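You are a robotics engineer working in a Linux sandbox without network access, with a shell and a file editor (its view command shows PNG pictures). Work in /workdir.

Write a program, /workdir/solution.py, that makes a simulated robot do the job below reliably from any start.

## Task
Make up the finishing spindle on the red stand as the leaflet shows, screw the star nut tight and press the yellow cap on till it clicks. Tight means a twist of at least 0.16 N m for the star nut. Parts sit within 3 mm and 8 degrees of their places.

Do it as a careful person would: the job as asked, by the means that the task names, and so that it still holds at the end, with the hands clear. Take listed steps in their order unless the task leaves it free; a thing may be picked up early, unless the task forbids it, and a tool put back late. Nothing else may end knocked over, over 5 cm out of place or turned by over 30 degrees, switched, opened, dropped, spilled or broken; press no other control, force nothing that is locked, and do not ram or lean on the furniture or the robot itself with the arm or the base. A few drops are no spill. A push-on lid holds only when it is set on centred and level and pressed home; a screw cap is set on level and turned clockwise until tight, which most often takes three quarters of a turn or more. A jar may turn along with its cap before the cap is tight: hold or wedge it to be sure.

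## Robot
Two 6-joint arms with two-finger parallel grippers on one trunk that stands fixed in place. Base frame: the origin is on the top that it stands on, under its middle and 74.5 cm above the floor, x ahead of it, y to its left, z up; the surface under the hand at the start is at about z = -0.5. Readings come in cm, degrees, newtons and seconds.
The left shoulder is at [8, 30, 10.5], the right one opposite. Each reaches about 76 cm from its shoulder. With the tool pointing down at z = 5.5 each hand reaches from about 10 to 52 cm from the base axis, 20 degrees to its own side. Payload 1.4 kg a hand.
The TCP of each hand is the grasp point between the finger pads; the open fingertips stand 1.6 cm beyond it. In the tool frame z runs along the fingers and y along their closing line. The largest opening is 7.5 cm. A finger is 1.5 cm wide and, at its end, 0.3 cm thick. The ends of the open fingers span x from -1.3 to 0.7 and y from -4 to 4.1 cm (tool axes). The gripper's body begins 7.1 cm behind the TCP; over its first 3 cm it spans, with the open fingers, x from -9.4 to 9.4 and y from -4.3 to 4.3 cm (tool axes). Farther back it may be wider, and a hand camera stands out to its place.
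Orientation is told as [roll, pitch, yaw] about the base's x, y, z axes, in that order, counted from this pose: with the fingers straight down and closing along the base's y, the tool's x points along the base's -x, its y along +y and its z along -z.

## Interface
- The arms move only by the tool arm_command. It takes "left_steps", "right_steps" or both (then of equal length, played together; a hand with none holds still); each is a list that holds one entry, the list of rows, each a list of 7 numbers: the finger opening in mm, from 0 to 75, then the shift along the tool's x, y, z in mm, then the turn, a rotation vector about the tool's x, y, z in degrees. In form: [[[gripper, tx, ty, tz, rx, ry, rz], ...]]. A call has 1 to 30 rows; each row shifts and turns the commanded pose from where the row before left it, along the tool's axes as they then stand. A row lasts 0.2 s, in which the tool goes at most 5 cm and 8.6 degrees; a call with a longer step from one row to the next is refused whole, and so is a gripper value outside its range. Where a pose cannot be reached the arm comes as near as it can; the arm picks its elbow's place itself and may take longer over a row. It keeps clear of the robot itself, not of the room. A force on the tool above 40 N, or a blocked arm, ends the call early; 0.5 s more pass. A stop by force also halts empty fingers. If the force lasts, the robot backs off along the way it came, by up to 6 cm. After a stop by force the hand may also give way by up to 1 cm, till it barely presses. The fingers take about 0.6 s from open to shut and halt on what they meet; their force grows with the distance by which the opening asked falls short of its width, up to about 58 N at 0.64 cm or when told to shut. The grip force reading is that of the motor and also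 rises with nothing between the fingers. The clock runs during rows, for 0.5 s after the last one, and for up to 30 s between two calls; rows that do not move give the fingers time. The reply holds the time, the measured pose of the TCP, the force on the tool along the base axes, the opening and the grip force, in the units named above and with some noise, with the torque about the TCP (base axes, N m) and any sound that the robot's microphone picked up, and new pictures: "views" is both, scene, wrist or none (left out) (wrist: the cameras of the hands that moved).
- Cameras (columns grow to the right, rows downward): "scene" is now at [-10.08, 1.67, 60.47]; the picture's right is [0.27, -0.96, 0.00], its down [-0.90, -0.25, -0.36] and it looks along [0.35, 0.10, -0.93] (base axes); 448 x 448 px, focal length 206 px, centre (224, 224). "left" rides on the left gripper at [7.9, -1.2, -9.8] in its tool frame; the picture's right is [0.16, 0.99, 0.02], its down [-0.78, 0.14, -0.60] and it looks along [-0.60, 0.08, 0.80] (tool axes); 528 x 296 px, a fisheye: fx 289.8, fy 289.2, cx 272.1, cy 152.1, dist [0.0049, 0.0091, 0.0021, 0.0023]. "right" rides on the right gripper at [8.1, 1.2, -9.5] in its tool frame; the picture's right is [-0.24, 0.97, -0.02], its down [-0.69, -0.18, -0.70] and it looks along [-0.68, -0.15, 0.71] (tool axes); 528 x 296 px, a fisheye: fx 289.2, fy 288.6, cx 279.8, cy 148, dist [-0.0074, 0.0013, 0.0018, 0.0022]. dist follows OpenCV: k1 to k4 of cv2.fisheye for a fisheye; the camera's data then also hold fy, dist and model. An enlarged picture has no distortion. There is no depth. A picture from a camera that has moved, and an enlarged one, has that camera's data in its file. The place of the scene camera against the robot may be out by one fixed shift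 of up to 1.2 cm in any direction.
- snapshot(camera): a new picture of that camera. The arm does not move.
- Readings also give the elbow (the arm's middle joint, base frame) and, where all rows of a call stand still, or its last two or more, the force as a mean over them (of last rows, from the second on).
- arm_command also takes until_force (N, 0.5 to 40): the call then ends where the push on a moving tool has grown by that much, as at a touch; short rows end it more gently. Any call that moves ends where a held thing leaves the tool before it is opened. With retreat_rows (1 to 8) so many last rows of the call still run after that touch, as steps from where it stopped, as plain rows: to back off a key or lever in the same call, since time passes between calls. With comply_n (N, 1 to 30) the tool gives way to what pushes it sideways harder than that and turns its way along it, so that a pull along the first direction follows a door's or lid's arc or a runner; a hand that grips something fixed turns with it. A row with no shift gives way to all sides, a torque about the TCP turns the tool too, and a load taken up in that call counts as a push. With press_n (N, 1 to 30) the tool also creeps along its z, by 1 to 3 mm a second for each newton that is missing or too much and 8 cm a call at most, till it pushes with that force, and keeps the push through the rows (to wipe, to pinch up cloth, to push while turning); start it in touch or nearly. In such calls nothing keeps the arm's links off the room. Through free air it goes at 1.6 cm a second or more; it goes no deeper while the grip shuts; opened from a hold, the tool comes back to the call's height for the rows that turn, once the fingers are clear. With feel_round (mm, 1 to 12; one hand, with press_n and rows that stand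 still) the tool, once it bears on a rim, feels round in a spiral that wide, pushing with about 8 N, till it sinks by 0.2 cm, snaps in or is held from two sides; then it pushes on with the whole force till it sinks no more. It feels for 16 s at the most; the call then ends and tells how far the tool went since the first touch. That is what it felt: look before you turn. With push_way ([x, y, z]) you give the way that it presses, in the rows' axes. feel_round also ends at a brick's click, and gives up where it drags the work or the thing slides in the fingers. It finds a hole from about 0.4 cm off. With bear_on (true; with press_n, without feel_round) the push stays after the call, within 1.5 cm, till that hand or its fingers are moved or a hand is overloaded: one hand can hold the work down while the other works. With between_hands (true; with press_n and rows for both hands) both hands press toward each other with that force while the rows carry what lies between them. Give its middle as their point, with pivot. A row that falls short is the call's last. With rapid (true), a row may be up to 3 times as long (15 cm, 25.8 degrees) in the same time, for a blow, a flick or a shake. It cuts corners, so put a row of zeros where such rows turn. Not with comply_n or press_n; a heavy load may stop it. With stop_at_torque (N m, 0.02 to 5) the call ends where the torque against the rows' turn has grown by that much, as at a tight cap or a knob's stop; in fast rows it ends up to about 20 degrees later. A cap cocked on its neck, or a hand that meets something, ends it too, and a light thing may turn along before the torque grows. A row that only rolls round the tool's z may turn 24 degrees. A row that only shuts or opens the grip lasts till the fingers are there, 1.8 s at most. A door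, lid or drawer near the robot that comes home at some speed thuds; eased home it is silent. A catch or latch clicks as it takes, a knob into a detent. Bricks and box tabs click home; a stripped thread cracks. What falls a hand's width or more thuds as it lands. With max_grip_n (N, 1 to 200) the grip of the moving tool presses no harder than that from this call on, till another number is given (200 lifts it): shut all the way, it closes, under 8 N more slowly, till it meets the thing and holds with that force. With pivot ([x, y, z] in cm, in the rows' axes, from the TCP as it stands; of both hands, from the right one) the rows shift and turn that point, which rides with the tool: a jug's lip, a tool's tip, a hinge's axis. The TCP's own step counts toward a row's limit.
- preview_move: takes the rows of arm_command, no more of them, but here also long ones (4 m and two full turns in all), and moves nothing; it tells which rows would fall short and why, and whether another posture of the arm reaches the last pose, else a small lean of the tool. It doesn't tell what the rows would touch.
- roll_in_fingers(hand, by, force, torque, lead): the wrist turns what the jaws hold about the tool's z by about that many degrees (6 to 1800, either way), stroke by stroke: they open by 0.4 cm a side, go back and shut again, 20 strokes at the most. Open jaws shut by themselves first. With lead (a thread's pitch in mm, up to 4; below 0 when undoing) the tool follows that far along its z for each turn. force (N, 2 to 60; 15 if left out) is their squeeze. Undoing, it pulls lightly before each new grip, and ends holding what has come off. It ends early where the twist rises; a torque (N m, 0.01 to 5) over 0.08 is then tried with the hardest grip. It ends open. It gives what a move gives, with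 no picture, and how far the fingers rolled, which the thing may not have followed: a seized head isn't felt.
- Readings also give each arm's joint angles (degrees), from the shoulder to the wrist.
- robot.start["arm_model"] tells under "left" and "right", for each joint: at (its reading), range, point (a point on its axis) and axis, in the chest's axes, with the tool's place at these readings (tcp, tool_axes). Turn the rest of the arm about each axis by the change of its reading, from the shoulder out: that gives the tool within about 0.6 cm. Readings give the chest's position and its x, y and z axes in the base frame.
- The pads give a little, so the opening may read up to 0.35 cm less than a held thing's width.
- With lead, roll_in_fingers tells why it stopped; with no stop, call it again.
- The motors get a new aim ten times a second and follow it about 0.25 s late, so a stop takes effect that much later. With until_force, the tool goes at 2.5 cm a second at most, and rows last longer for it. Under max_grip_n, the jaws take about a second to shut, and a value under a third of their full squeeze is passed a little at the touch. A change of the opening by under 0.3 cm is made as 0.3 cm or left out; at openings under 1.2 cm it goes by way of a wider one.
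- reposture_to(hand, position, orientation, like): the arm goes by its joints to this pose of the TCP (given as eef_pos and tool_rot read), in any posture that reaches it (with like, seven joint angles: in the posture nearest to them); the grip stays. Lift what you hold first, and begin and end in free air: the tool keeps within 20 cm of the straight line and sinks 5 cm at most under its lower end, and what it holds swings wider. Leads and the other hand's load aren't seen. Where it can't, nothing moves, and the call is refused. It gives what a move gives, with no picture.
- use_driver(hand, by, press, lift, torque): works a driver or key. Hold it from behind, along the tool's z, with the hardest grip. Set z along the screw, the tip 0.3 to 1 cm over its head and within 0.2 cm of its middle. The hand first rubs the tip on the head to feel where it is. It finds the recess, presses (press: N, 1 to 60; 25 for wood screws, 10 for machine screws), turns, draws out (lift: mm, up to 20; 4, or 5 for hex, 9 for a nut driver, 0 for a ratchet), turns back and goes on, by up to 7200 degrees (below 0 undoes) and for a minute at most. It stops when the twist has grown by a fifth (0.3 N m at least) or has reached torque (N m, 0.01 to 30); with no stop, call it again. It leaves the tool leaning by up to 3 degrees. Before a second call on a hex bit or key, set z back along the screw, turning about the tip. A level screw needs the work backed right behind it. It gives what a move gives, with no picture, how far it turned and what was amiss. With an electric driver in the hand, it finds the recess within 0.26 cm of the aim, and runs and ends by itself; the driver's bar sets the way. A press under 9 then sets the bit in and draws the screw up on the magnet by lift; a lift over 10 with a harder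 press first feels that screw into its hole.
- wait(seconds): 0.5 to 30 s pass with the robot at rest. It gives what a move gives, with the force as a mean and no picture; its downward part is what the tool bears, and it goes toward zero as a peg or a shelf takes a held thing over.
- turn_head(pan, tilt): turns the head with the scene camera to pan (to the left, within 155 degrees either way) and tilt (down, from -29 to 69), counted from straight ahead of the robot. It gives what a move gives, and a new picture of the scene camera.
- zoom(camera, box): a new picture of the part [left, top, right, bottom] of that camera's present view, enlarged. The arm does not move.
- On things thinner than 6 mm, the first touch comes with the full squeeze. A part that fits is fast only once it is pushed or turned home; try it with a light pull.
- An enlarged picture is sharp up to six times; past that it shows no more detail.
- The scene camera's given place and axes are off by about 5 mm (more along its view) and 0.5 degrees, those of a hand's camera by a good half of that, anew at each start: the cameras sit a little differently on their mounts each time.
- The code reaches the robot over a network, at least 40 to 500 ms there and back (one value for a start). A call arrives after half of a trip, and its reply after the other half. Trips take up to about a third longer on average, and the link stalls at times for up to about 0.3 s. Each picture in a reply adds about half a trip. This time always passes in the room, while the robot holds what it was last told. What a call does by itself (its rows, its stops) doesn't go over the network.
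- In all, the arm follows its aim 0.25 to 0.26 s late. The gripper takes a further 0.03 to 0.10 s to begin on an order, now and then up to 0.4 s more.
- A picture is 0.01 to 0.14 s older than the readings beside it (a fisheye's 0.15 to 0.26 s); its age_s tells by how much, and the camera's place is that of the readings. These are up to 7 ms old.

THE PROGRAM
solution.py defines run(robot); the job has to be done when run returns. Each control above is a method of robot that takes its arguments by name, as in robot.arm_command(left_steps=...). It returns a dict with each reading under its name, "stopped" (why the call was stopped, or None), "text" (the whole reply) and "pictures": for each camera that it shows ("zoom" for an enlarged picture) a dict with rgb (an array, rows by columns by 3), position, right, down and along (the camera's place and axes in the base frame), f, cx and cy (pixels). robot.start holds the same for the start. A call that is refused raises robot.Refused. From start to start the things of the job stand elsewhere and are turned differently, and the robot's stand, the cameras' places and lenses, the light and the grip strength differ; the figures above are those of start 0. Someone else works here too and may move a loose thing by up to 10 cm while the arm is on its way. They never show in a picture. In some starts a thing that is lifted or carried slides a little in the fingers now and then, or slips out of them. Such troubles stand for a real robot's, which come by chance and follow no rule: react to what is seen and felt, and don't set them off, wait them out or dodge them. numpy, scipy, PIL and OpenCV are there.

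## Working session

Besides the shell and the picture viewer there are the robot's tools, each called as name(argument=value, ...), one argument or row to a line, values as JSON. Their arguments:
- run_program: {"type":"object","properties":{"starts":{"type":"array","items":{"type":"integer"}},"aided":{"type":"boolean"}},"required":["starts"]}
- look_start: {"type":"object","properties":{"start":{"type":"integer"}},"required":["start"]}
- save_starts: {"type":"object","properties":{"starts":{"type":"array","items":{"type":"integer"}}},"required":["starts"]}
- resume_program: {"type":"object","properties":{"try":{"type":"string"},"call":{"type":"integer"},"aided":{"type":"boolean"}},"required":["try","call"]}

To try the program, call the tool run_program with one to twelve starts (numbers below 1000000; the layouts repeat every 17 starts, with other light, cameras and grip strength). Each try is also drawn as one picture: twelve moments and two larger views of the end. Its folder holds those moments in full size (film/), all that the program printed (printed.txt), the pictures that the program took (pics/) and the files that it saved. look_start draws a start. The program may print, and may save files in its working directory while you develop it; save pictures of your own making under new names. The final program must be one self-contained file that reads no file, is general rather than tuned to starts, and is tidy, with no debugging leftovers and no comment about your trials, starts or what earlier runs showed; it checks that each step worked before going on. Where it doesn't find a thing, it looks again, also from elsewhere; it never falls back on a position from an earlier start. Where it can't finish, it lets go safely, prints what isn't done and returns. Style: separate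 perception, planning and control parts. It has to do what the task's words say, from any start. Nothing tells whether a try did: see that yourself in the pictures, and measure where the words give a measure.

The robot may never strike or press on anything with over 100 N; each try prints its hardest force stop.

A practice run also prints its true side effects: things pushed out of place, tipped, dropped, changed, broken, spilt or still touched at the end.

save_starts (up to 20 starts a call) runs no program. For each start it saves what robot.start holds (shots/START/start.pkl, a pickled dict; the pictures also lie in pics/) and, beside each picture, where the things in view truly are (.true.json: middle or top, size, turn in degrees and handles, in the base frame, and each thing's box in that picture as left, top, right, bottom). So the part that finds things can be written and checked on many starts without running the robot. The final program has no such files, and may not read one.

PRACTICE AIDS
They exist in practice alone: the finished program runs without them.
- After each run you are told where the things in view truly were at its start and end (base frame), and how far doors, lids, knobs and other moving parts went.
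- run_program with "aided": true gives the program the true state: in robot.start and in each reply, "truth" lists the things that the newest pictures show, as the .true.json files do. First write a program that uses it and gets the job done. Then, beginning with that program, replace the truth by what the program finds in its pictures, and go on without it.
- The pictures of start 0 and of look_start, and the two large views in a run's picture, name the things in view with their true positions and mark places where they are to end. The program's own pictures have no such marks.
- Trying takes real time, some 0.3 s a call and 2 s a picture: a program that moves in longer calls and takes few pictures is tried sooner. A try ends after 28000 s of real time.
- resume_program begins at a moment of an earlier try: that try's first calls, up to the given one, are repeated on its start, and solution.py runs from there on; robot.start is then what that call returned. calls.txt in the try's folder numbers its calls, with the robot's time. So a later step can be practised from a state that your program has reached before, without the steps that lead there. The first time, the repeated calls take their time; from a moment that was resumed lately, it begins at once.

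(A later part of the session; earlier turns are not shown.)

```bash
cd /workdir && cat dev/i_job.py
```

```text
# ======================================================================================
# The job
# ======================================================================================


class Fitter:
    """What one arm can do on the bench."""

    PARKED = (10, -40, 105, 42, 0, 0)
    TIGHT = 0.3
    NUT_GRIP = 15

    def __init__(self, arm, other, world):
        self.arm, self.other, self.world = arm, other, world

    def planner(self, target=None):
        return Planner(self.world, self.arm.hand, self.other.joints, target)

    def way_to(self, pose):
        arm = self.arm
        return self.planner().route(arm.joints, arm.kin.joints(pose.p, pose.R), arm.balls(), 1.5 + min(arm.bumps, 3))

    def can_visit(self, poses, leeway=0.0):
        """Whether the robot's own checks let the hand travel to the first of a few poses, and all round the others."""
        way = self.way_to(poses[0])
        if not way:
            return False
        legs = [np.linspace(a, b, 16 // len(way) + 1)[1:] for a, b in itertools.pairwise([self.arm.joints] + way)]
        shifts = lifted(polygon(leeway, 4, bearing(poses[-1].p - self.arm.kin.base)), 0)
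        rounds = [pose.shifted(shift) for i, shift in enumerate(shifts) for pose in poses[1:][::(-1) ** i]]
        return self.arm.can_follow(np.vstack(legs + [self.arm.kin.along(poses[:1] + rounds)]))

    def can_take(self, part, grasp, azimuth, leeway):
        self.arm.opening = grasp.opening
        return self.can_visit([grasp.on(part.pose, azimuth).shifted(height * UP) for height in (5, 3, 0)], leeway)

    def plan_mounting(self):
        planner, grasp = self.planner(), self.arm.grasp
        options = sorted((mounting.cost + risk, leeway, mounting) for mounting in planner.mountings(grasp)
                         for leeway, risk in LEEWAYS if mounting.cost < np.inf)
        for _, leeway, mounting in options[:30]:
            if self.can_visit(planner.shaft_poses(grasp, mounting), leeway):
                return mounting
        raise Trouble(f"the {grasp.kind.name} cannot be put on as it is held")

    def travel(self, pose):
        for _ in range(2):
            in_step = self.arm.rest()
            way = self.way_to(pose)
            if not way:
                raise Trouble(f"the {self.arm.hand} arm has no free way")
            self.arm.swing(way)
            if in_step:
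                return

    def park(self, swing=0):
        """Draw the arm up and back, where it hides little of the bench; swing turns it outwards."""
        q = np.array(self.PARKED, float)
        q[0] = (q[0] + swing) * self.arm.kin.side
        for _ in range(4):
            if np.abs(self.arm.joints - q).max() < 8:
                return
            with suppress(Trouble):
                self.travel(self.arm.kin.pose(q))
        raise Trouble(f"the {self.arm.hand} arm cannot be drawn back")

    def go_and_face(self, poses, points):
        poses = self.planner().viewpoints(poses, self.arm.lens, points, self.arm.balls(), self.arm.grasp)
        if not poses:
            raise Trouble(f"the {self.arm.hand} hand has no place to look from")
        self.travel(next((pose for pose in poses[:12] if self.can_visit([pose])), poses[0]))

    def spindle_points(self):
        return self.world.tip + np.vstack([lifted(polygon(1.5, 6), z) for z in (0.5, -2, -4.5)])

    def see_spindle(self, doubt):
        """Where the spindle's tip is for this hand as it now stands. In much doubt, its shoulder must show too."""
        arm, world = self.arm, self.world
        guess = Sighting(spindle_shape(world.stack), Pose(world.tip, world.stand.R), world.scale)
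        spins = range(0, 60, 6 if NUT in world.stack else 30 if doubt > 1 else 60)
        view = arm.look(world.tip - 2.5 * UP, 7.5 + 2 * doubt)
        found = sight_close(view, guess, doubt, spins)
        whole = view.shows(view.project([found.point(0), found.point(-4.5)])).all()
        if found.support < 0.35 or doubt > 1 and not whole:
            raise Trouble("the hand's camera does not make out the spindle")
        return arm.learn(found, world.tip, Calibration.ON_SHAFT if len(world.stack) < 6 else Calibration.ON_STACK).pose

    def study_spindle(self):
        """Sight the spindle from several sides, which shows how far the joints are out; returns whether it did."""
        world, seen, doubt = self.world, False, 3.0
        radial = bearing(world.tip - self.arm.kin.base)
        stances = [(0, 36, 5, 0), (25, 44, 1, 0), (0, 34, 1, 6), (0, 34, 1, -6), (-25, 44, 1, 0)]
        for swerve, tilt, back, aside in stances:
            try:
                self.go_and_face([Pose(world.tip + turn(2, azimuth) @ [-back - more, aside, 2.4 + doubt],
                                       hand_axes(azimuth, tilt + lean))
                                  for azimuth in (radial + swerve, radial + swerve / 2)
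                                  for more in (0, 4) for lean in (0, -6, 8, -14, -22)], self.spindle_points())
                self.see_spindle(doubt)
                seen, doubt = True, 1.2
            except Trouble:
                doubt = 3.0
        self.park()
        return seen

    def look_down_on(self, place):
        poses = [Pose(place, hand_axes(azimuth, tilt)) @ Pose(np.array([distance / 2 - 3, 0, -distance]))
                 for distance, tilt in [(22, 15), (17, 5), (13, -5)] for azimuth in self.planner().azimuths(place, 20)]
        self.arm.opening = OPEN
        self.go_and_face(poses, place + lifted(polygon(6, 8), 0))
        return self.arm.look(place, 32)

    def see_part(self, part, pose, doubt):
        """How a loose part, expected at about this pose, lies for this hand as it now stands."""
        arm, kind = self.arm, part.kind
        view = arm.look(pose.p + kind.height / 2 * UP, 2 * (kind.radius + doubt) + 0.5)
        spins = (-10, 0, 10) if kind in (NUT, *TOPPLED) and doubt > 1 else (0,)
        found = sight_close(view, Sighting(kind.shape, pose, self.world.scale), doubt, spins)
        if found.support < 0.4:
            self.world.forget(part)
            raise Trouble(f"the {kind.name} is not where it was seen")
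        found = sight_bore(view, found) if kind in WHEELS else found
        return found.pose if part.askew else arm.learn(found, part.pose.p, Calibration.ON_TABLE).pose.upright()

    def check_hold(self):
        if not self.arm.holding:
            raise Trouble(f"the {self.arm.grasp.kind.name} is not in the fingers")

    def see_held(self):
        """Renew the grasp by where the part now sits in the fingers."""
        arm, kind = self.arm, self.arm.grasp.kind
        self.check_hold()
        guess = arm.grasp.part(arm.pose)
        view = arm.look(guess.point(kind.height / 2), 2 * kind.radius + 2.5)
        found = sight_held(view, replace(guess, scale=self.world.scale), arm.pose.R[:, 1])
        if found.support < 0.25:
            raise Trouble(f"the {kind.name} does not sit in the fingers as it should")
        arm.grasp = Grasp.seen(kind, found, arm.pose)
        return arm.grasp

    def pick(self, part, grasp, azimuth):
        arm, kind = self.arm, part.kind
        arm.grip(grasp.opening)
        self.go_and_face([grasp.at(part.pose.p + height * UP - back * heading(azimuth), azimuth, pivot)
                          for pivot in (0, -8, -16, 10, 20)
                          for height, back in [(6.5, 0), (6.5, 2.5), (6.5, 5), (5, 0)]],
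                         part.pose.p + lifted(polygon(kind.grip_radius + 2, 8), kind.height - 0.8))
        pose = part.pose
        for doubt, height in ((3.0, 2.0), (0.8, 0.8)):
            pose = self.see_part(part, pose, doubt)
            if kind.period:
                azimuth += wrap(pose.yaw - azimuth, kind.period)
                part.pose, part.turn_known = Pose(part.pose.p, pose.R), True
                if self.planner(part).table_costs(grasp, part.pose, [azimuth])[0] == np.inf:
                    raise Trouble(f"the {kind.name} cannot be taken from this side")
            arm.move(grasp.on(pose, azimuth).shifted(height * UP))
        arm.settle(0.15)
        arm.move(grasp.on(pose, azimuth), 0.5, free=False)
        self.take(grasp, kind.force)
        self.world.forget(part)
        arm.move(grasp.on(pose, azimuth).shifted(3 * UP), 1.0)
        self.check_hold()
        arm.grasp = grasp.righted() if kind in TOPPLED else self.see_held()

    def take(self, grasp, force):
        if abs(self.arm.grip(0, force) - grasp.width) > 0.65:
            self.arm.grip(grasp.opening)
            raise Trouble(f"the fingers did not close on the {grasp.kind.name}")
        self.arm.grasp = grasp

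    def let_go(self):
        grasp = self.arm.grasp
        if not any(self.arm.grip(grasp.opening) > grasp.width + 0.5 for _ in range(3)):
            raise Trouble(f"the {self.arm.hand} fingers do not open")
        self.arm.grasp = None

    def set_down(self, place):
        arm, grasp = self.arm, self.arm.grasp
        _, azimuth = self.planner().setting_down(grasp, place)
        self.travel(grasp.at(place + 5 * UP, azimuth))
        arm.move(grasp.at(place, azimuth), 0.7, free=False)
        self.let_go()
        self.world.loose.append(Part(grasp.kind, Pose(place, turn(2, azimuth + grasp.twist))))
        arm.move(grasp.at(place + 5 * UP, azimuth))

    def come_clear(self):
        """After a mishap, rise off the table or the spindle. Fingers that have lost their part open first."""
        arm, world = self.arm, self.world
        if arm.grasp and not arm.holding:
            self.let_go()
        at_spindle = np.linalg.norm((arm.pose.p - world.tip)[:2]) < 3
        rise = (world.tip[2] + 3 if at_spindle else world.table + 6) + 3 * arm.holding - arm.pose.p[2]
        if rise > 1:
            arm.rest()
            arm.move(arm.aim.shifted(rise * UP))

    def put_down_here(self):
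        """Lower the held part until it meets something, and let go."""
        arm = self.arm
        with suppress(Trouble):
            arm.rest()
            arm.move(arm.aim.shifted((self.world.table - arm.grasp.part(arm.pose).pose.p[2]) * UP), 0.5, until_force=8)
        with suppress(Trouble):
            self.let_go()
            arm.move(arm.aim.shifted(5 * UP))

    def come_from_aside(self, azimuth):
        """A wheel hides the tip, so sight that from beside it, then cross over with room to spare; returns the tip."""
        arm, grasp = self.arm, self.arm.grasp
        self.go_and_face([grasp.at(self.world.tip + 2.5 * UP + turn(2, azimuth) @ [-back, aside, 0], azimuth, pivot)
                          for back in (1, 4) for pivot in (0, -7) for aside in (7, -7, 8.5, -8.5, 10, -10, 12, -12)],
                         self.spindle_points())
        tip = self.see_spindle(1.0).p
        for pose in (arm.aim, grasp.at(tip + 2.5 * UP, azimuth)):
            arm.move(pose.shifted(self.planner().headroom(pose, arm.balls()) * UP))
        return tip

    def hover(self):
        """Bring the held part upright over the spindle's tip; returns the tip and how to go on."""
        arm, world, mounting = self.arm, self.world, self.plan_mounting()
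        grasp, azimuth = arm.grasp, mounting.azimuth
        if grasp.kind in WHEELS:
            tip = self.come_from_aside(azimuth)
        else:
            self.go_and_face([grasp.at(world.tip + height * UP, azimuth) for height in (HOVER + 0.7, HOVER)],
                             self.spindle_points())
            arm.move(grasp.at(self.see_spindle(1.0).p + HOVER * UP, azimuth))
            tip = self.see_spindle(0.5).p
        grasp = self.see_held()
        if grasp.kind in WHEELS:
            azimuth += wrap(world.stand.yaw - grasp.twist - azimuth, 60)
        arm.move(grasp.at(tip + UP, azimuth), 0.5)
        arm.settle(0.08 if grasp.kind in (NUT, CAP) else 0.15)
        return tip, mounting._replace(azimuth=azimuth)

    def lower(self, tip, azimuth, depth, pivot=0.0):
        """Lower the held part until its underside is at depth from the tip; returns by how much it fell short."""
        target = self.arm.grasp.at(tip + depth * UP, azimuth, pivot)
        with suppress(Trouble):
            self.arm.move(target, 0.7, free=False)
        self.check_hold()
        return self.arm.pose.p[2] - target.p[2]

    def thread(self):
        """Slip the held part over the spindle's tip; returns the tip and how to go on.

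        A narrow bore may land on the tip's rim. It is then lifted and set down again, a little elsewhere each time.
        """
        arm, kind = self.arm, self.arm.grasp.kind
        depth, entered = (-1.5, -0.65) if kind is CAP else (-1.8, -0.8)
        for spread in (0.03, 0.05, 0.08):
            tip, mounting = self.hover()
            grasp, azimuth, drift = arm.grasp, mounting.azimuth, np.zeros(3)
            for touch in range(10 if kind in (NUT, CAP) else 2):
                spot = tip + spread * touch ** 0.5 * heading(137.5 * touch) - drift
                if depth + self.lower(spot, azimuth, depth) < entered:
                    if abs(self.see_held().tilt - grasp.tilt) < 12:
                        arm.grasp = grasp
                        return tip, mounting
                    break
                drift += (arm.miss * [1, 1, 0] - drift) / (touch + 1.5)
                arm.move(grasp.at(spot + 0.6 * UP, azimuth), 0.7)
            arm.move(grasp.at(tip + 3 * UP, azimuth))
            self.see_held()
        raise Trouble(f"the {kind.name} does not go over the spindle's tip")

    def slide_down(self, tip, mounting):
        """Take a threaded part down the shaft to its seat, let go and come off the spindle."""
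        arm, world, (_, azimuth, pivot, gap) = self.arm, self.world, mounting
        grasp, end = arm.grasp, world.seat[2] + gap - world.tip[2]
        entered = max(THREADED, end)
        try:
            for swerve in (0, 3, -3, 6, -6, 10, -10, 16, -16, 30, -30):
                if self.lower(tip, azimuth + swerve, entered) < 1.5:
                    azimuth += swerve
                    break
            for depth in np.linspace(entered, end, int((entered - end) / 4) + 2) if end < entered else ():
                if self.lower(tip, azimuth, depth, pivot) > 4.5:
                    break
        finally:
            self.let_go()
            for depth, lean in [(entered, pivot), (HOVER, pivot / 2)]:
                arm.move(grasp.at(tip + depth * UP, azimuth, lean))

    @contextmanager
    def around(self, grasp, pose, azimuth):
        """Sight a part that is on the spindle and yield its pose; afterwards let go and come off the spindle."""
        arm, world, kind = self.arm, self.world, grasp.kind
        arm.grip(grasp.opening)
        over = grasp.at(world.tip + HOVER * UP, azimuth)
        self.travel(over)
        try:
            if pose.p[2] < world.tip[2] + THREADED:
                arm.settle(0.3)
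                arm.move(grasp.at(pose.p + 4 * UP, azimuth))
            view = arm.look(pose.p + kind.height / 2 * UP, 2 * kind.radius + 3)
            spins = range(0, 60, 6) if kind is NUT else (0,)
            found = sight_close(view, Sighting(kind.shape, pose, world.scale), 1.2, spins)
            if found.support < 0.35:
                raise Trouble(f"the hand's camera does not make out the {kind.name} on the spindle")
            yield found.pose
        finally:
            arm.rest()
            arm.grasp = None
            arm.grip(grasp.opening)
            arm.move(arm.aim.shifted(UP))
            arm.move(over)

    def twist(self, grasp, place, start):
        """Grip the nut and turn it a little, slowly; returns the largest twist (N m) that it took."""
        arm = self.arm
        arm.move(grasp.at(place + 0.5 * UP, start + 5))
        arm.move(grasp.at(place, start + 5))
        arm.settle(0.2)
        arm.move(grasp.at(place, start))
        idle, moments = arm.reading("moment")[2], []
        self.take(grasp, self.NUT_GRIP)
        for angle in range(2, 11, 2):
            arm.move(grasp.at(place, start - angle), free=False)
            moments.append(arm.reading("moment")[2])
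        return max(moments) - idle

    def tighten(self, grasp, pose, azimuth):
        """Run the nut down in strokes of a sixth of a turn until it stops, then measure the twist that it takes."""
        arm, place, end = self.arm, pose.p, azimuth - 30
        for _ in range(5):
            with self.around(grasp, Pose(place), azimuth) as nut:
                place = np.append(nut.p[:2], self.world.seat[2] + 0.45)
                if self.twist(grasp, place, azimuth + 3 + wrap(nut.yaw - azimuth - 3, 60)) > self.TIGHT:
                    return
                with suppress(Trouble):
                    for _ in range(50):
                        arm.move(grasp.at(place, end), 2.6, free=False, stop_at_torque=self.TIGHT)
                        self.let_go()
                        arm.move(grasp.at(place, end + 60), 2.6)
                        self.take(grasp, self.NUT_GRIP)
        raise Trouble("the star nut does not come tight")

    def press_home(self, grasp, pose, azimuth):
        """Press the cap down, harder and harder, until it clicks."""
        arm = self.arm
        with self.around(grasp, pose.upright(), azimuth) as cap:
            arm.move(grasp.at(cap.p + 0.3 * UP, azimuth), 0.7)
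            arm.settle(0.12)
            self.take(grasp, 40)
            arm.move(grasp.at(cap.p - 0.5 * UP, azimuth), 0.7, free=False)
            for force in range(4, 35, 3):
                arm.press(cap.p, force)
                if arm.link.heard_click():
                    return
        raise Trouble("the cap did not click")

    def reseat(self, grasp, pose, azimuth):
        """Take hold of a part that hangs on the spindle, set it level and work it down."""
        arm = self.arm
        with self.around(grasp, pose, azimuth) as part:
            arm.move(grasp.on(part, azimuth), 0.7)
            arm.settle(0.15)
            self.take(grasp, grasp.kind.force)
            arm.move(grasp.at(part.p + 0.7 * UP, azimuth), 0.7, free=False)
            self.slide_down(np.append(part.p[:2], self.world.tip[2]), min(self.planner().lowerings(grasp, azimuth)))
```

```bash
cd /workdir && cat dev/g_planning.py
```

```text
# ======================================================================================
# Planning
# ======================================================================================

OPEN = 7.5
FINGERTIP = np.array([0.55, 0.0, 1.58])
CAMERA_BALL = np.array([8.8, 1.3, -10.8, 1.9])
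HOVER = 2.0
THREADED = -6.0
LEEWAYS = [(1.5, 0), (0.7, 8)]


@dataclass
class Grasp:
    """The tool's pose in a frame at the part's underside: z along the bore, x the way the fingers lean.

    Twist is the bearing, in that frame, of a corner of the part's hexagon.
    A sequel is a grasp that has to be possible from the same side once the part is set down.
    """

    kind: Kind
    scale: float
    tool: Pose
    twist: float = 0.0
    sequel: "Grasp" = None

    @classmethod
    def leaning(cls, kind, scale, tilt):
        R, way = hand_axes(0, tilt), np.array([np.clip(tilt / 10, -1, 1), 1, 1])
        return cls(kind, scale, Pose(way * kind.fingertip * scale - R @ (way * FINGERTIP), R))

    @classmethod
    def seen(cls, kind, sighting, tool):
        z = sighting.pose.axis
        x = unit(np.cross(tool.R[:, 1], z))
        frame = Pose(sighting.pose.p, np.column_stack([x, np.cross(z, x), z])).inverse()
        return cls(kind, sighting.scale, frame @ tool, (frame @ sighting.pose).yaw * (kind is NUT))

    @property
    def tilt(self):
        return float(np.degrees(np.arctan2(self.tool.axis[0], -self.tool.axis[2])))

    @property
    def width(self):
        return 2 * self.kind.grip_radius * self.scale

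    @property
    def opening(self):
        return min(self.width + 1.8, OPEN)

    def at(self, place, azimuth, pivot=0.0):
        """The tool's pose with the part upright at a place, the hand leant over by pivot about the pads."""
        pads = (self.kind.fingertip[2] + self.kind.height) / 2 * self.scale * UP
        return Pose(place, turn(2, azimuth)) @ self.tool.turned([0, -pivot, 0], pads)

    def on(self, pose, azimuth):
        """The tool's pose for a part that need not be upright."""
        return self.at(pose.p, azimuth).turned(np.degrees(np.cross(UP, pose.axis)), pose.p)

    def righted(self):
        """For a toppled part, the grasp with the hand leant over the other way as far as the table allows.

        Let go like that, a part from its side settles on its underside, and one from upside down at least on its side.
        """
        kind, middle = self.kind.upright, self.tool.inverse()(self.kind.height / 2 * self.scale * UP)
        balls = np.vstack([hand_balls(self.opening, fingertips=False), CAMERA_BALL])
        for swing in range(90, 0, -1):
            R, lean = hand_axes(0, self.tilt - np.sign(self.tilt) * swing), np.radians(self.kind.tumble - swing)
            height = kind.height / 2 * abs(np.cos(lean)) + kind.grip_radius * np.sin(lean)
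            tool = Pose(height * self.scale * UP - R @ middle, R)
            if (tool(balls[:, :3])[:, 2] - balls[:, 3]).min() > 0.75:
                break
        return Grasp(kind, self.scale, tool, sequel=self if self.kind.tumble == 180 else None)

    def part(self, tool):
        pose = tool @ self.tool.inverse() @ Pose(np.zeros(3), turn(2, self.twist))
        return Sighting(self.kind.shape, pose, self.scale)

    def balls(self):
        radius, height = self.kind.radius * self.scale, self.kind.height * self.scale
        size = min(1.1, height / 2)
        rim = self.tool.inverse()(lifted(polygon(radius - size, 14), size))
        return np.column_stack([rim, np.full(len(rim), size)])


class Mounting(NamedTuple):
    """How a part goes down the shaft: the hand's azimuth, its pivot about the pads, and the gap at which it lets go."""

    cost: float
    azimuth: float
    pivot: float
    gap: float


def hand_balls(opening, fingertips=True):
    """Balls (x, y, z, radius) that stand for the hand without its camera, in the tool frame."""
    half = opening / 2
    side = [(x, half + y, z, r) for x, y, z, r in [(0, 0.7, -2.5, 0.7), (-2.5, 0.5, -1.2, 0.5), (-0.5, 1.1, -4.7, 1.1),
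                                                   (-4.5, 1.1, -3.8, 1.1), (-8, 1.1, -5.5, 1.1)]]
    side += [(0, half + 0.2, 0.9, 0.7)] * fingertips + [(-4.4, 6.3 - half, -6.5, 0.8)]
    side += [(x, y, -7.1, 1.3) for x in (-8.3, -6.4, -4.5, -2.6, -0.7) for y in (0.8, 3.1)]
    middle = [(-8.2, 0, -9.4, 1.5), (-4.4, 0, -11, 2.9), (-4.4, 0, -14, 2.9),
              (1, 0, -11.8, 0.8), (3, 0, -11.6, 1.0), (5.5, 0, -11.3, 1.2)]
    return np.array(side + [(x, -y, z, r) for x, y, z, r in side] + middle)


def arm_balls(hand, q, in_hand):
    """Centres and radii of the balls of one arm at many joint angles: first its links, then what is in_hand."""
    shoulder, elbow, knuckle, wrist, tcp, R = ARMS[hand].chain(q)
    in_hand = np.vstack([in_hand, CAMERA_BALL * [1, -ARMS[hand].side, 1, 1]])
    links = [shoulder + share * (elbow - shoulder) for share in (0, 0.2, 0.4, 0.6, 0.8)]
    links += [elbow + share * (knuckle - elbow) for share in (0, 0.25, 0.5, 0.75, 1)] + [wrist]
    radii = [5.0, 4.0, 3.8, 3.8, 4.0, 5.5, 7.0, 6.0, 4.5, 4.5, 4.0]
    centres = np.concatenate([np.stack(links, -2), tcp[..., None, :] + in_hand[:, :3] @ R.swapaxes(-1, -2)], -2)
    return centres, np.concatenate([radii, in_hand[:, 3]])


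def rod_distance(points, a, b):
    share = np.clip(((points - a) * (b - a)).sum(-1) / ((b - a) ** 2).sum(-1), 0, 1)
    return np.linalg.norm(points - a - share[..., None] * (b - a), axis=-1)


def box_distance(points, low, high):
    beyond = np.maximum(np.asarray(low) - points, points - high)
    return np.linalg.norm(np.maximum(beyond, 0), axis=-1) + np.minimum(beyond.max(-1), 0)


def post_distance(points, top, radius):
    out, over = np.linalg.norm(points[..., :2] - top[:2], axis=-1) - radius, points[..., 2] - top[2]
    return np.hypot(np.maximum(out, 0), np.maximum(over, 0)) + np.minimum(np.maximum(out, over), 0)


class Planner:
    """Plans for one arm, among the known things and beside the other arm at its joint angles."""

    MAST = np.array([[3.4, 0.0, 0.0], [-19.0, 0.0, 61.0]])
    OWN_ROOM = (-3, -0.5, 1.3, 4, 100), (-2, 0.4, 0.7, 2.5, 100)
    STATIONS = [(16, 30, 42), (26, 31, 46), (38, 32, 52), (26, 14, 20), (38, 14, 25)]

    def __init__(self, world, hand, other_joints=None, target=None):
        self.world, self.hand, self.kin, self.target = world, hand, ARMS[hand], target
        self.other = None
        if other_joints is not None:
            self.other = ARMS[HANDS[hand == "left"]].chain(other_joints)

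    def room(self, q, in_hand):
        """The clearance of the arm at each of many joint angles.

        The robot itself keeps clear of its own body, so a doubtful clearance from that counts as tight, not as none.
        """
        world, scale = self.world, self.world.scale
        centres, radii = arm_balls(self.hand, q, in_hand)
        hand = centres[..., 11:, :]
        body = [rod_distance(hand, centres[..., :1, :], centres[..., 5:6, :]) - 3.9]
        body += [box_distance(hand - kin.base, [-2.3, -9.8, -5], [2.3, 9.8, 5.6]) for kin in ARMS.values()]
        body += [post_distance(hand, kin.base + 12 * UP, 4) for kin in ARMS.values()]
        own = (np.min(body, 0) - np.maximum(radii[11:], 1.9)).min(-1)
        centres, radii = centres[..., 3:, :], radii[3:]
        mast = np.minimum(rod_distance(centres, *self.MAST) - 1.7, post_distance(centres, 5.2 * UP, 4.5))
        own = np.interp(np.minimum(own, (mast - np.maximum(radii, 1.9)).min(-1)), *self.OWN_ROOM)
        gaps = [centres[..., 2] - world.table,
                post_distance(centres, world.tip, 0.5), post_distance(centres, world.tip - 3.5 * UP, 1.0),
                box_distance(world.stand.inverse()(centres) / scale, [-6.6, -6.6, 0], [6.6, 6.6, 1.8]) * scale,
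                post_distance(centres, world.seat, max([4.0] + [kind.radius for kind in world.stack]) * scale)]
        for part in world.loose:
            if part is not self.target:
                gaps.append(post_distance(centres, part.pose.p + part.kind.height * scale * UP, part.kind.radius + 0.3))
        if world.leaflet:
            size, local = world.leaflet.scale * LEAFLET_SIZE, world.leaflet.pose.inverse()(centres)
            gaps.append(box_distance(local, [-size[0] / 2, 0, -1], size * [0.5, 1, 1]) - 1)
        if self.other:
            shoulder, elbow, _, wrist, tcp, R = self.other
            gaps += [rod_distance(centres, a, b) - radius for a, b, radius in
                     [(shoulder, elbow, 5), (elbow, wrist, 8), (wrist, tcp, 9), (wrist, tcp + R @ [9, 0, -11], 4)]]
        return np.nan_to_num(np.minimum((np.min(gaps, 0) - radii).min(-1), own), nan=-9.0)

    def strain(self, poses, in_hand):
        """How awkward each tool pose is: zero if roomy and well within reach, infinite if impossible."""
        q = self.kin.along(poses)
        room, margin = self.room(q, in_hand), self.kin.margin(q)
        cost = 2 * np.maximum(2.5 - room, 0) ** 2 + 40 * np.maximum(0.7 - room, 0)
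        cost += (np.maximum(18 - margin, 0) / 4) ** 2 + (np.maximum(55 - q[:, 2], 0) / 12) ** 2
        cost += (q[:, 4] / 30) ** 2 + (q[:, 5] / 70) ** 2
        cost += sum(4 * np.exp(-np.square((q - there) / 25).sum(-1))
                    for hand, there in self.world.mishaps if hand == self.hand)
        return np.where((room > 0.4) & (margin > 3), cost, np.inf)

    def azimuths(self, place, step=10):
        return bearing(place - self.kin.base) + np.arange(-120, 121, step)

    def station(self, swing, radius, height, tilt):
        return Pose(self.kin.base + radius * heading(swing) + height * UP, hand_axes(swing, tilt))

    def route(self, start, goal, in_hand, berth=1.5):
        """Joint angles to pass through from start to goal, giving all things a berth where there is room; or None."""
        if not np.isfinite(goal).all():
            return None
        vias = []
        for q in (start, goal):
            end = self.kin.pose(q)
            vias += [end.shifted(shift) for shift in (5 * UP, 12 * UP, -6 * end.axis, 5 * heading(q[0]) + 2 * UP)]
            vias += [self.station(q[0], *where) for where in self.STATIONS]
        nodes = self.kin.along(vias)
        nodes = np.vstack([start, goal, nodes[(self.kin.margin(nodes) > 5) & (self.room(nodes, in_hand) > 0.5)]])
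        limits = np.minimum(self.room(nodes, in_hand) - 0.3, 0.5)
        limits[1] = max(limits[1], -0.3)
        costs = np.zeros((len(nodes),) * 2)
        for i, j in itertools.combinations(range(len(nodes)), 2):
            length = np.linalg.norm((nodes[j] - nodes[i]) * [1, 1, 1, 0.5, 0.5, 0.3]) + 5
            room = self.room(np.linspace(nodes[i], nodes[j], int(length / 2) + 1), in_hand)
            if room.min() > min(limits[i], limits[j]):
                squeeze = 4 * np.maximum(berth + 1.5 - room, 0) ** 2 + 100 * np.maximum(berth - room, 0)
                costs[i, j] = length + squeeze.sum()
            if (i, j) == (0, 1) and room.min() > berth + 1 and costs[i, j] < length + 60:
                return [goal]
        before = shortest_path(costs, directed=False, indices=1, return_predecessors=True)[1]
        way, node = [], 0
        while before[node] >= 0:
            node = before[node]
            way.append(nodes[node])
        return way or None

    def shaft_poses(self, grasp, mounting):
        """The tool's poses over the tip, with the part threaded, leant over there, and where it lets go."""
        _, azimuth, pivot, gap = mounting
        end = self.world.seat + gap * UP
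        threaded = np.maximum(self.world.tip + THREADED * UP, end)
        return [grasp.at(self.world.tip + HOVER * UP, azimuth), grasp.at(threaded, azimuth),
                grasp.at(threaded, azimuth, pivot), grasp.at(end, azimuth, pivot)]

    def lowerings(self, grasp, azimuth):
        """Ways to take a part down the shaft from one side.

        The hand's plate stops at the spindle's tip, so for a low seat the hand first leans over about its pads.
        """
        world, balls = self.world, hand_balls(grasp.opening, fingertips=False)
        threaded = max(world.tip[2] + THREADED - world.seat[2], 0.5)
        entry = self.strain(self.shaft_poses(grasp, Mounting(0, azimuth, 0, threaded))[:2], balls).max()
        if entry == np.inf or grasp.kind in (NUT, CAP):
            return [Mounting(entry, azimuth, 0.0, threaded * (grasp.kind is not CAP))]
        gaps, options = np.append(np.arange(0.5, min(threaded, 8.1), 0.75), threaded), []
        for pivot in [0.0] + [tilt - grasp.tilt for tilt in (50, 56, 62, 66) if grasp.tilt < tilt and threaded > 3]:
            strains = self.strain([grasp.at(world.seat + gap * UP, azimuth, pivot) for gap in gaps], balls)
            costs = entry + np.maximum.accumulate(strains[::-1])[::-1] / 2 + pivot / 15
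            costs += np.where(gaps < 8.1, 0.5 * gaps ** 2, np.inf)
            options.append(Mounting(costs.min(), azimuth, pivot, gaps[costs.argmin()]))
        return options

    def mountings(self, grasp):
        """Ways to put a held part on the spindle, best first."""
        azimuths = self.azimuths(self.world.tip, 15)[3:-3]
        if grasp.kind in WHEELS:
            middle = azimuths.mean()
            azimuths = middle + wrap(self.world.stand.yaw - grasp.twist - middle, 60) + np.array([-60, 0, 60])
        return sorted(mounting for azimuth in azimuths for mounting in self.lowerings(grasp, azimuth))

    def grasp_cost(self, grasp):
        return ((grasp.tilt - grasp.kind.tilt) / 8) ** 2 + self.mountings(grasp)[0].cost

    def best_grasp(self, kind):
        """The cost and the grasp for mounting a part that can be taken in any way."""
        grasps = [Grasp.leaning(kind, self.world.scale, tilt) for tilt in range(26, 51, 4)]
        return min(((self.grasp_cost(grasp), grasp) for grasp in grasps), key=itemgetter(0))

    def regrip(self, kind, place):
        """How to take hold of a part on the spindle: (cost, grasp, azimuth). A nut needs room for a sixth of a turn."""
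        azimuths, options = self.azimuths(place), []
        if kind in WHEELS:
            azimuths = azimuths[::6] + wrap(self.world.stand.yaw - azimuths[0], 60)
        for tilt in range(22, 67, 4):
            grasp = Grasp.leaning(kind, self.world.scale, tilt)
            balls = hand_balls(grasp.opening, fingertips=False)
            stations = [(self.world.tip + HOVER * UP, 0), (place, 0)] + [(place, -32), (place, 32)] * (kind is NUT)
            costs = sum(self.strain([grasp.at(at, a + swerve) for a in azimuths], balls) for at, swerve in stations)
            options.append((costs.min() + ((tilt - kind.tilt) / 8) ** 2, grasp, azimuths[costs.argmin()]))
        return min(options, key=itemgetter(0))

    def table_costs(self, grasp, pose, azimuths):
        balls, tools = hand_balls(grasp.opening, fingertips=False), [(grasp.on(pose, a), heading(a)) for a in azimuths]
        *low, over, behind = (self.strain([tool.shifted(z * UP - back * ahead) for tool, ahead in tools], balls)
                              for z, back in [(0, 0), (3, 0), (6.5, 0), (6.5, 5)])
        return np.max([*low, np.minimum(over, behind + 2)], 0)

    def sides(self, part):
        """The azimuths from which a loose part can be gripped."""
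        azimuths, period = self.azimuths(part.pose.p), part.kind.period
        return azimuths[::period // 10] + wrap(part.pose.yaw - azimuths[0], period) if period else azimuths

    def rightings(self, part):
        """Ways to take a toppled part, best with the hand leant far over so that the top of a nut or cap will rise."""
        kind, azimuths, options = part.kind, self.sides(part), []
        one_way = kind.tumble == 90 and kind.role in (NUT, CAP)
        for tilt in range(-30, 51, 4):
            grasp = Grasp.leaning(kind, self.world.scale, tilt)
            swing = grasp.righted().tilt - tilt
            gains = swing * heading(azimuths - part.pose.yaw)[:, 0] if one_way else abs(swing)
            costs = self.table_costs(grasp, part.pose, azimuths) + (90 - gains) ** 2 * kind.tumble / 6000
            options += [(cost, grasp, azimuth) for cost, azimuth in zip(costs, azimuths) if cost < np.inf]
        return options

    def picks(self, part, to_mount=True):
        """Ways to take a part off the table, to mount it or just to move it: (cost, grasp, azimuth)."""
        if part.kind in TOPPLED:
            return [] if to_mount else self.rightings(part)
        azimuths, options = self.sides(part), []
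        for tilt in range(10 if to_mount else -26, 58, 4):
            grasp = Grasp.leaning(part.kind, self.world.scale, tilt)
            costs = self.table_costs(grasp, part.pose, azimuths)
            if not to_mount:
                costs += ((tilt - 20) / 16) ** 2
            elif costs.min() < np.inf:
                costs += self.grasp_cost(grasp)
            options += [(costs[i], grasp, azimuths[i]) for i in costs.argsort()[:5] if costs[i] < np.inf]
        return options

    def setting_down(self, grasp, place):
        """The cost and the hand's azimuth for putting a held part on the table."""
        azimuths = self.azimuths(place)
        costs = sum(self.table_costs(hold, Pose(place), azimuths) for hold in (grasp, grasp.sequel) if hold)
        return costs.min(), azimuths[costs.argmin()]

    def headroom(self, pose, in_hand):
        """How far, up to 1.5 cm, the hand can rise from a pose."""
        return 0.5 * np.isfinite(self.strain([pose.shifted(rise * UP) for rise in (1, 1.5, 2)], in_hand)).sum()

    def viewpoints(self, poses, lens, points, in_hand, grasp=None):
        """Those of some tool poses that can be had, first the one from which the hand's camera sees the points best.

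        A wheel is best held over the bare table, and where it can still be raised.
        """
        costs = self.strain(poses, in_hand) + np.arange(len(poses)) / len(poses)
        for i, pose in enumerate(poses):
            view = lens.seen_from(pose @ lens.pose)
            pixels = view.project(points)
            border = np.minimum(pixels, view.size - pixels).min(1)
            costs[i] += (np.maximum(30 - border, 0) ** 2).mean() / 30
            costs[i] += 60 * np.mean([self.world.hides(point, view.pose.p) for point in points])
            if grasp:
                held = grasp.part(pose).pose
                costs[i] += 60 * np.mean(~grasp.kind.shape.visible(*map(held.inverse(), (points, view.pose.p))))
            if grasp and grasp.kind in WHEELS:
                costs[i] += self.world.crowding(held.p, grasp.kind.radius + 2) - 10 * self.headroom(pose, in_hand)
        return [poses[i] for i in costs.argsort() if costs[i] < np.inf]
```

```bash
cd /workdir && cat dev/h_control.py dev/e_world.py
```

```text
# ======================================================================================
# Control
# ======================================================================================


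class Trouble(Exception):
    """A step did not work."""


class Link:
    """The robot, with its newest readings and what it has heard."""

    def __init__(self, robot):
        self.robot, self.readings, self.sounds = robot, robot.start, []

    def call(self, control, **arguments):
        try:
            reply = getattr(self.robot, control)(**arguments)
        except self.robot.Refused as refusal:
            raise Trouble(f"{control} was refused: {refusal}") from refusal
        if "left_eef_pos" in reply:
            self.readings = reply
            self.sounds += [line for line in reply["text"].splitlines() if line.startswith("heard")]
        return reply

    def heard_click(self):
        return any(word in sound for sound in self.sounds for word in ("snap", "click"))

    def zoom(self, camera, view, pixel, half):
        half = int(np.clip(half, 37, view.size.min() / 2 - 1))
        u, v = np.clip(pixel, half, view.size - 1 - half).astype(int).tolist()
        return View(self.call("zoom", camera=camera, box=[u - half, v - half, u + half, v + half])["pictures"]["zoom"])


class Head:
    """The scene camera. Its views are placed as the calibration has it, once there is one."""

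    TILT = 62

    def __init__(self, link):
        self.link, self.calibration, self.pan, self.whole = link, None, None, None

    def placed(self, view):
        return view.seen_from(view.pose.shifted(self.calibration.scene_shift())) if self.calibration else view

    def face(self, pan):
        if pan != self.pan:
            self.whole = View(self.link.call("turn_head", pan=float(pan), tilt=self.TILT)["pictures"]["scene"])
            self.pan = pan
        return self.placed(self.whole)

    def look(self, points, margin, pan=0):
        """An enlarged picture of some points with a margin (cm) around them."""
        view, middle = self.face(pan), np.mean(points, 0)
        pixels = view.project(points)
        low, high = pixels.min(0), pixels.max(0)
        half = (high - low).max() / 2 + margin * view.pixels_per_cm(middle)
        return self.placed(self.link.zoom("scene", view, (low + high) / 2, half))


class Arm:
    """One arm. Friction makes each joint stop short of its order, so orders lead by the lag last seen that way."""

    FRICTION = np.array([0.5, 1.0, 1.1, 1.3, 0.9, 0.7])
    BACKLASH = np.array([0.16, 0.04, 0.03, 0.1, 0.18, 0.1])
    STIFFNESS = np.radians([80, 80, 80, 10, 10, 10])
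    NOTICED = np.array([0.06, 0.06, 0.06, 0.15, 0.15, 0.4])

    def __init__(self, link, hand, calibration):
        self.link, self.hand, self.kin, self.calibration = link, hand, ARMS[hand], calibration
        self.goal = self.order = self.motors()
        self.side = np.zeros(6)
        self.lags = np.array([-self.FRICTION, self.FRICTION])
        self.opening, self.grasp, self.bumps = OPEN, None, 0
        view = View(link.robot.start["pictures"][hand])
        self.mount = self.kin.pose(self.order).inverse() @ view.pose
        fingers = sight_fingers(view.seen_from(self.mount), self.reading("grip_width"))
        self.lens = view.seen_from(self.mount.shifted(-fingers.pose.p))

    def reading(self, name):
        return self.link.readings[f"{self.hand}_{name}"]

    def motors(self):
        R = Rotation.from_euler("xyz", self.reading("tool_rot"), degrees=True).as_matrix() @ TOOL_DOWN
        return self.kin.joints(np.array(self.reading("eef_pos")), R)

    def true(self, q):
        return q + self.calibration.joint_error(self.hand, q)

    def slack(self):
        return self.BACKLASH * self.side

    @property
    def joints(self):
        return self.true(self.motors() - self.slack())

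    @property
    def pose(self):
        return self.kin.pose(self.joints)

    @property
    def aim(self):
        return self.kin.pose(self.true(self.goal))

    @property
    def miss(self):
        return self.pose.p - self.aim.p

    @property
    def holding(self):
        return bool(self.grasp) and self.reading("grip_width") > 0.7 * self.grasp.width

    def balls(self):
        balls = hand_balls(self.reading("grip_width"))
        return np.vstack([balls, self.grasp.balls()]) if self.grasp else balls

    def lead(self):
        return self.slack() + self.lags[0] + (self.lags[1] - self.lags[0]) * (self.side + 1) / 2

    def rows(self, orders, length=4.8, angle=8.3):
        rows, last = [], self.kin.pose(self.order)
        for order in orders:
            for pose in last.steps_to(self.kin.pose(order), length, angle):
                step, last = last.inverse() @ pose, pose
                rows.append([10.0 * float(self.opening), *(10 * step.p).tolist(), *to_rotvec(step.R).tolist()])
        return rows

    def send(self, orders, **options):
        orders = np.clip(orders, self.kin.low, self.kin.high)
        rows, self.order = self.rows(orders), orders[-1]
        for first in range(0, len(rows), 30):
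            reply = self.link.call("arm_command", **{f"{self.hand}_steps": [rows[first:first + 30]]}, **options)
            if reply["stopped"] or "out of reach" in reply["text"]:
                self.bumps += "blocked" in (reply["stopped"] or "")
                self.rest()
                raise Trouble(f"the {self.hand} arm did not finish a move: {reply['stopped'] or 'out of reach'}")

    def rest(self):
        """Order the arm to just where it is; returns whether the robot took that, as it won't close to its body."""
        self.goal, self.side = self.motors(), np.zeros(6)
        self.order = np.clip(self.goal, self.kin.low, self.kin.high)
        pose = self.kin.pose(self.order)
        angles = Rotation.from_matrix(pose.R @ TOOL_DOWN).as_euler("xyz", degrees=True)
        try:
            self.link.call("reposture_to", hand=self.hand, position=pose.p.tolist(), orientation=angles.tolist(),
                           like=list(self.reading("joint angles")))
        except Trouble:
            return False
        self.goal = self.motors()
        return True

    def can_follow(self, path):
        """Whether the robot's own checks let the arm pass through these true joint angles."""
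        if not np.isfinite(path).all():
            return False
        rows = self.rows(path - self.calibration.joint_error(self.hand, path), 1e3, 1e3)
        try:
            return "short" not in self.link.call("preview_move", **{f"{self.hand}_steps": [rows]})["text"]
        except Trouble:
            return False

    def follow(self, path, free=True, extra=0.0, **options):
        """Pass through true joint angles, a row for each. A move that ends in free air renews the lags."""
        if not np.isfinite(path).all():
            raise Trouble(f"a pose is beyond the {self.hand} arm's reach")
        orders = []
        for q in path - self.calibration.joint_error(self.hand, path):
            self.side, self.goal = np.clip(self.side + 12 * (q - self.goal), -1, 1), q
            orders.append(q + self.lead() + extra)
        self.send(orders + orders[-1:] * 2, **options)
        if free:
            self.check_arrival(3.5)
            self.renew_lags()

    def renew_lags(self):
        lag = np.clip(self.order - self.motors(), -3.5 * self.FRICTION, 3.5 * self.FRICTION)
        self.lags = np.where([self.side == -1, self.side == 1], lag, self.lags)

    def move(self, target, speed=1.5, **options):
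        self.follow(self.kin.along(self.aim.steps_to(target, speed, 3 * speed)), **options)

    def swing(self, way):
        path = [self.true(self.goal)]
        for q in way:
            shares = np.linspace(0, 1, int(np.abs((q - path[-1]) / [4, 3, 4, 5, 5, 6]).max()) + 4)[1:, None]
            path += list(path[-1] + (q - path[-1]) * (shares - np.sin(2 * np.pi * shares) / 10))
        self.follow(np.array(path))

    def check_arrival(self, tolerance):
        if np.linalg.norm(self.miss) > tolerance:
            self.rest()
            raise Trouble(f"the {self.hand} arm did not get where it was sent")

    def settle(self, tolerance):
        for _ in range(8):
            error = self.goal + self.slack() - self.motors()
            if np.linalg.norm(self.miss * [1, 1, 0.5]) < tolerance and np.abs(error).max() < 1:
                return
            self.side = np.where(np.abs(error) > self.NOTICED, np.sign(error), self.side)
            self.send([self.goal + self.lead()] * 2)
            self.renew_lags()
        self.check_arrival(1.2)

    def press(self, point, force):
        """Bear down on a point with about this force."""
        q = self.true(self.goal)
        self.follow(q[None], free=False, extra=self.kin.torques(q, point, -force * UP) / self.STIFFNESS)

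    def grip(self, opening, force=200):
        """Open or shut the fingers; returns the opening that they got to."""
        self.opening = opening
        with suppress(Trouble):
            self.send([self.order], max_grip_n=force)
        return self.reading("grip_width")

    def look(self, point, size):
        """An enlarged picture, about size across, of the surroundings of a point."""
        view = self.lens.seen_from(self.pose @ self.lens.pose)
        half = view.f[0] * np.arctan2(size / 2, np.linalg.norm(point - view.pose.p))
        return self.link.zoom(self.hand, view, view.project(point), half).seen_from(view.pose)

    def learn(self, sighting, landmark, spread):
        """Calibrate by a sighting just made; it is returned as it lies after that."""
        seen, eye, world = self.pose.inverse() @ sighting.pose, self.lens.pose.p, self.calibration.world
        self.calibration.learn(self.hand, self.motors() - self.slack(), eye, seen, landmark, spread)
        seen = Pose(eye + (seen.p - eye) * world.scale / sighting.scale, seen.R)
        return replace(sighting, pose=self.pose @ seen, scale=world.scale)


# ======================================================================================
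# Perception: what is known of the bench, and of the robot's own errors
# ======================================================================================


@dataclass(eq=False)
class Part:
    """A loose part. Its lookout is the parked arms' swing and the head's pan with which it can be seen, if any."""

    kind: Kind
    pose: Pose
    lookout: tuple = (0, 0)
    turn_known: bool = False
    askew: bool = False

    def overlaps(self, other):
        """Whether the other part rules this one out. Only a wheel is taken to lie on other things."""
        least = 4 * (other.kind in WHEELS) if self.kind in WHEELS else 0.85 * (self.kind.radius + other.kind.radius)
        return np.linalg.norm((self.pose.p - other.pose.p)[:2]) < least


@dataclass
class World:
    """The stand's x axis points at a corner of its shaft. Stand and parts share one scale.

    Mishaps holds the hand and its joint angles for each time that the step in hand went wrong.
    """

    stand: Pose
    scale: float
    leaflet: Sighting = None
    loose: list = field(default_factory=list)
    stack: list = field(default_factory=list)
    mishaps: list = field(default_factory=list)
    last_place: np.ndarray = None

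    @property
    def table(self):
        return self.stand.p[2]

    @property
    def tip(self):
        return self.stand.p + TIP * self.scale * UP

    @property
    def seat(self):
        """Where the next part comes to rest."""
        return self.stand.p + (COLLAR + sum(kind.height for kind in self.stack)) * self.scale * UP

    @property
    def tops(self):
        """The middle of each stacked part's top."""
        return [self.stand.p + (COLLAR + z) * self.scale * UP for z in np.cumsum([kind.height for kind in self.stack])]

    def parts(self, kind):
        return [part for part in self.loose if part.kind.role is kind]

    def forget(self, part):
        self.loose.remove(part)
        self.last_place = part.pose.p

    def behind_leaflet(self, point, eye):
        a, b = self.leaflet.pose.inverse()([point, eye]) / self.leaflet.scale
        x, y, _ = a + (b - a) * a[2] / (a[2] - b[2])
        return a[2] * b[2] < 0 and abs(x) < 0.5 and 0 < y < LEAFLET_SIZE[1]

    def hides(self, point, eye):
        """Whether the leaflet or the stack lies in the line of sight."""
        for kind, top in zip(self.stack, self.tops):
            share = (top[2] - point[2]) / (eye[2] - point[2])
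            if 0.1 < share < 1 and np.linalg.norm(point + share * (eye - point) - top) < kind.radius:
                return True
        return self.behind_leaflet(point, eye)

    def crowding(self, place, radius):
        """How far, in all, loose parts reach into a circle on the table."""
        return sum(max(radius + part.kind.radius - np.linalg.norm((place - part.pose.p)[:2]), 0) for part in self.loose)

    def vacant(self, place, radius):
        by_the_stand = np.linalg.norm(place - self.stand.p) < radius + 12
        return not (by_the_stand or self.crowding(place, radius) or self.behind_leaflet(place, self.tip))

    def relative(self, point):
        return (point - self.stand.p) / self.scale

    def correct(self, stand, scale):
        """Adopt a better place and size of the stand; all that was found relative to it goes along."""
        for thing in self.loose + [self.leaflet]:
            thing.pose = Pose(stand.p + scale * self.relative(thing.pose.p), thing.pose.R)
        self.leaflet.scale *= scale / self.scale
        self.stand, self.scale = stand, scale


class Calibration:
    """Reconciles the hand cameras' sightings with the scene camera's.

    Unknown are the stand's place, turn and scale, and for each arm the offsets of its joints and their sag.
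    The stand's square plate leaves open a quarter turn, which the close views of its shaft decide.
    """

    SPREAD = np.array([5, 5, 1, 1.5, 0.1] + 2 * [2.5, 2, 2.5, 2.5, 2.5, 2.5, 0.8, 0.8, 0.8])
    ON_TABLE = np.array([0.45, 0.45, 0.1, 0.6, 0.6, np.inf])
    ON_SHAFT = np.array([0.08, 0.08, 0.08, 1.0, 1.0, 1.5])
    ON_STACK = np.array([0.08, 0.08, 0.12, 1.0, 1.0, np.inf])

    def __init__(self, world, scene_camera):
        self.world = world
        self.begin(scene_camera)

    def begin(self, scene_camera):
        """Start out from the stand as the scene camera saw it from this place."""
        world = self.world
        self.scene_camera, self.scene_relative = scene_camera, world.relative(scene_camera)
        self.prior = np.concatenate([world.stand.p, [world.stand.yaw, world.scale], np.zeros(18)])
        self.values = self.prior.copy()
        self.records = {hand: [] for hand in HANDS}

    def scene_shift(self, values=None):
        values = self.values if values is None else values
        return values[:3] + values[4] * self.scene_relative - self.scene_camera

    def joint_error(self, hand, q, values=None):
        """True less read joint angles."""
        own = (self.values if values is None else values)[5:].reshape(2, 9)[HANDS.index(hand)]
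        leans = np.sin(np.radians(np.cumsum(q[..., 1:4], -1)))
        loads = leans @ np.array([[0.7, 0, 0], [0.5, 0.8, 0], [0.2, 0.3, 1]])
        return own[:6] + (loads * own[6:]) @ np.eye(6)[1:4]

    def misfit(self, values):
        rows = []
        for hand in (hand for hand in HANDS if self.records[hand]):
            q, eye, sight, axes, landmark, spread = map(np.array, zip(*self.records[hand]))
            *_, tcp, R = ARMS[hand].chain(q + self.joint_error(hand, q, values))
            place = tcp + np.einsum("nij,nj->ni", R, eye + values[4] * sight) - values[:3] - values[4] * landmark
            axes = R @ axes
            spin = wrap(bearing(axes[..., 0]) - values[3], 60)
            rows.append(np.column_stack([place, np.degrees(axes[:, :2, 2]), spin]) / spread)
        change = values - self.prior
        change[3] = wrap(change[3], 90)
        return np.concatenate([change / self.SPREAD, self.scene_shift(values) / 0.8, *np.vstack(rows)])

    def learn(self, hand, q, eye, seen, landmark, spread):
        """Take in a sighting (seen, and the eye that saw it, in the tool frame) at the read joint angles q."""
        sight = (seen.p - eye) / self.world.scale
        self.records[hand].append((q, eye, sight, seen.R, self.world.relative(landmark), spread))
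        turned = self.values + 90 * np.eye(len(self.values))[3]
        self.values = min(self.values, turned, key=lambda values: np.abs(self.misfit(values)).sum().round(3))
        for round_ in range(5):
            misfit = self.misfit(self.values)
            weight = 1 / np.sqrt(1 + (misfit / 3) ** 2 * (round_ > 0))
            weight[:len(self.prior) + 3] = 1
            slopes = np.column_stack([(self.misfit(self.values + 1e-3 * step) - misfit) / 1e-3
                                      for step in np.diag(self.SPREAD)])
            self.values -= self.SPREAD * np.linalg.lstsq(slopes * weight[:, None], misfit * weight, rcond=None)[0]
        self.world.correct(Pose(self.values[:3].copy(), turn(2, self.values[3])), self.values[4])
```

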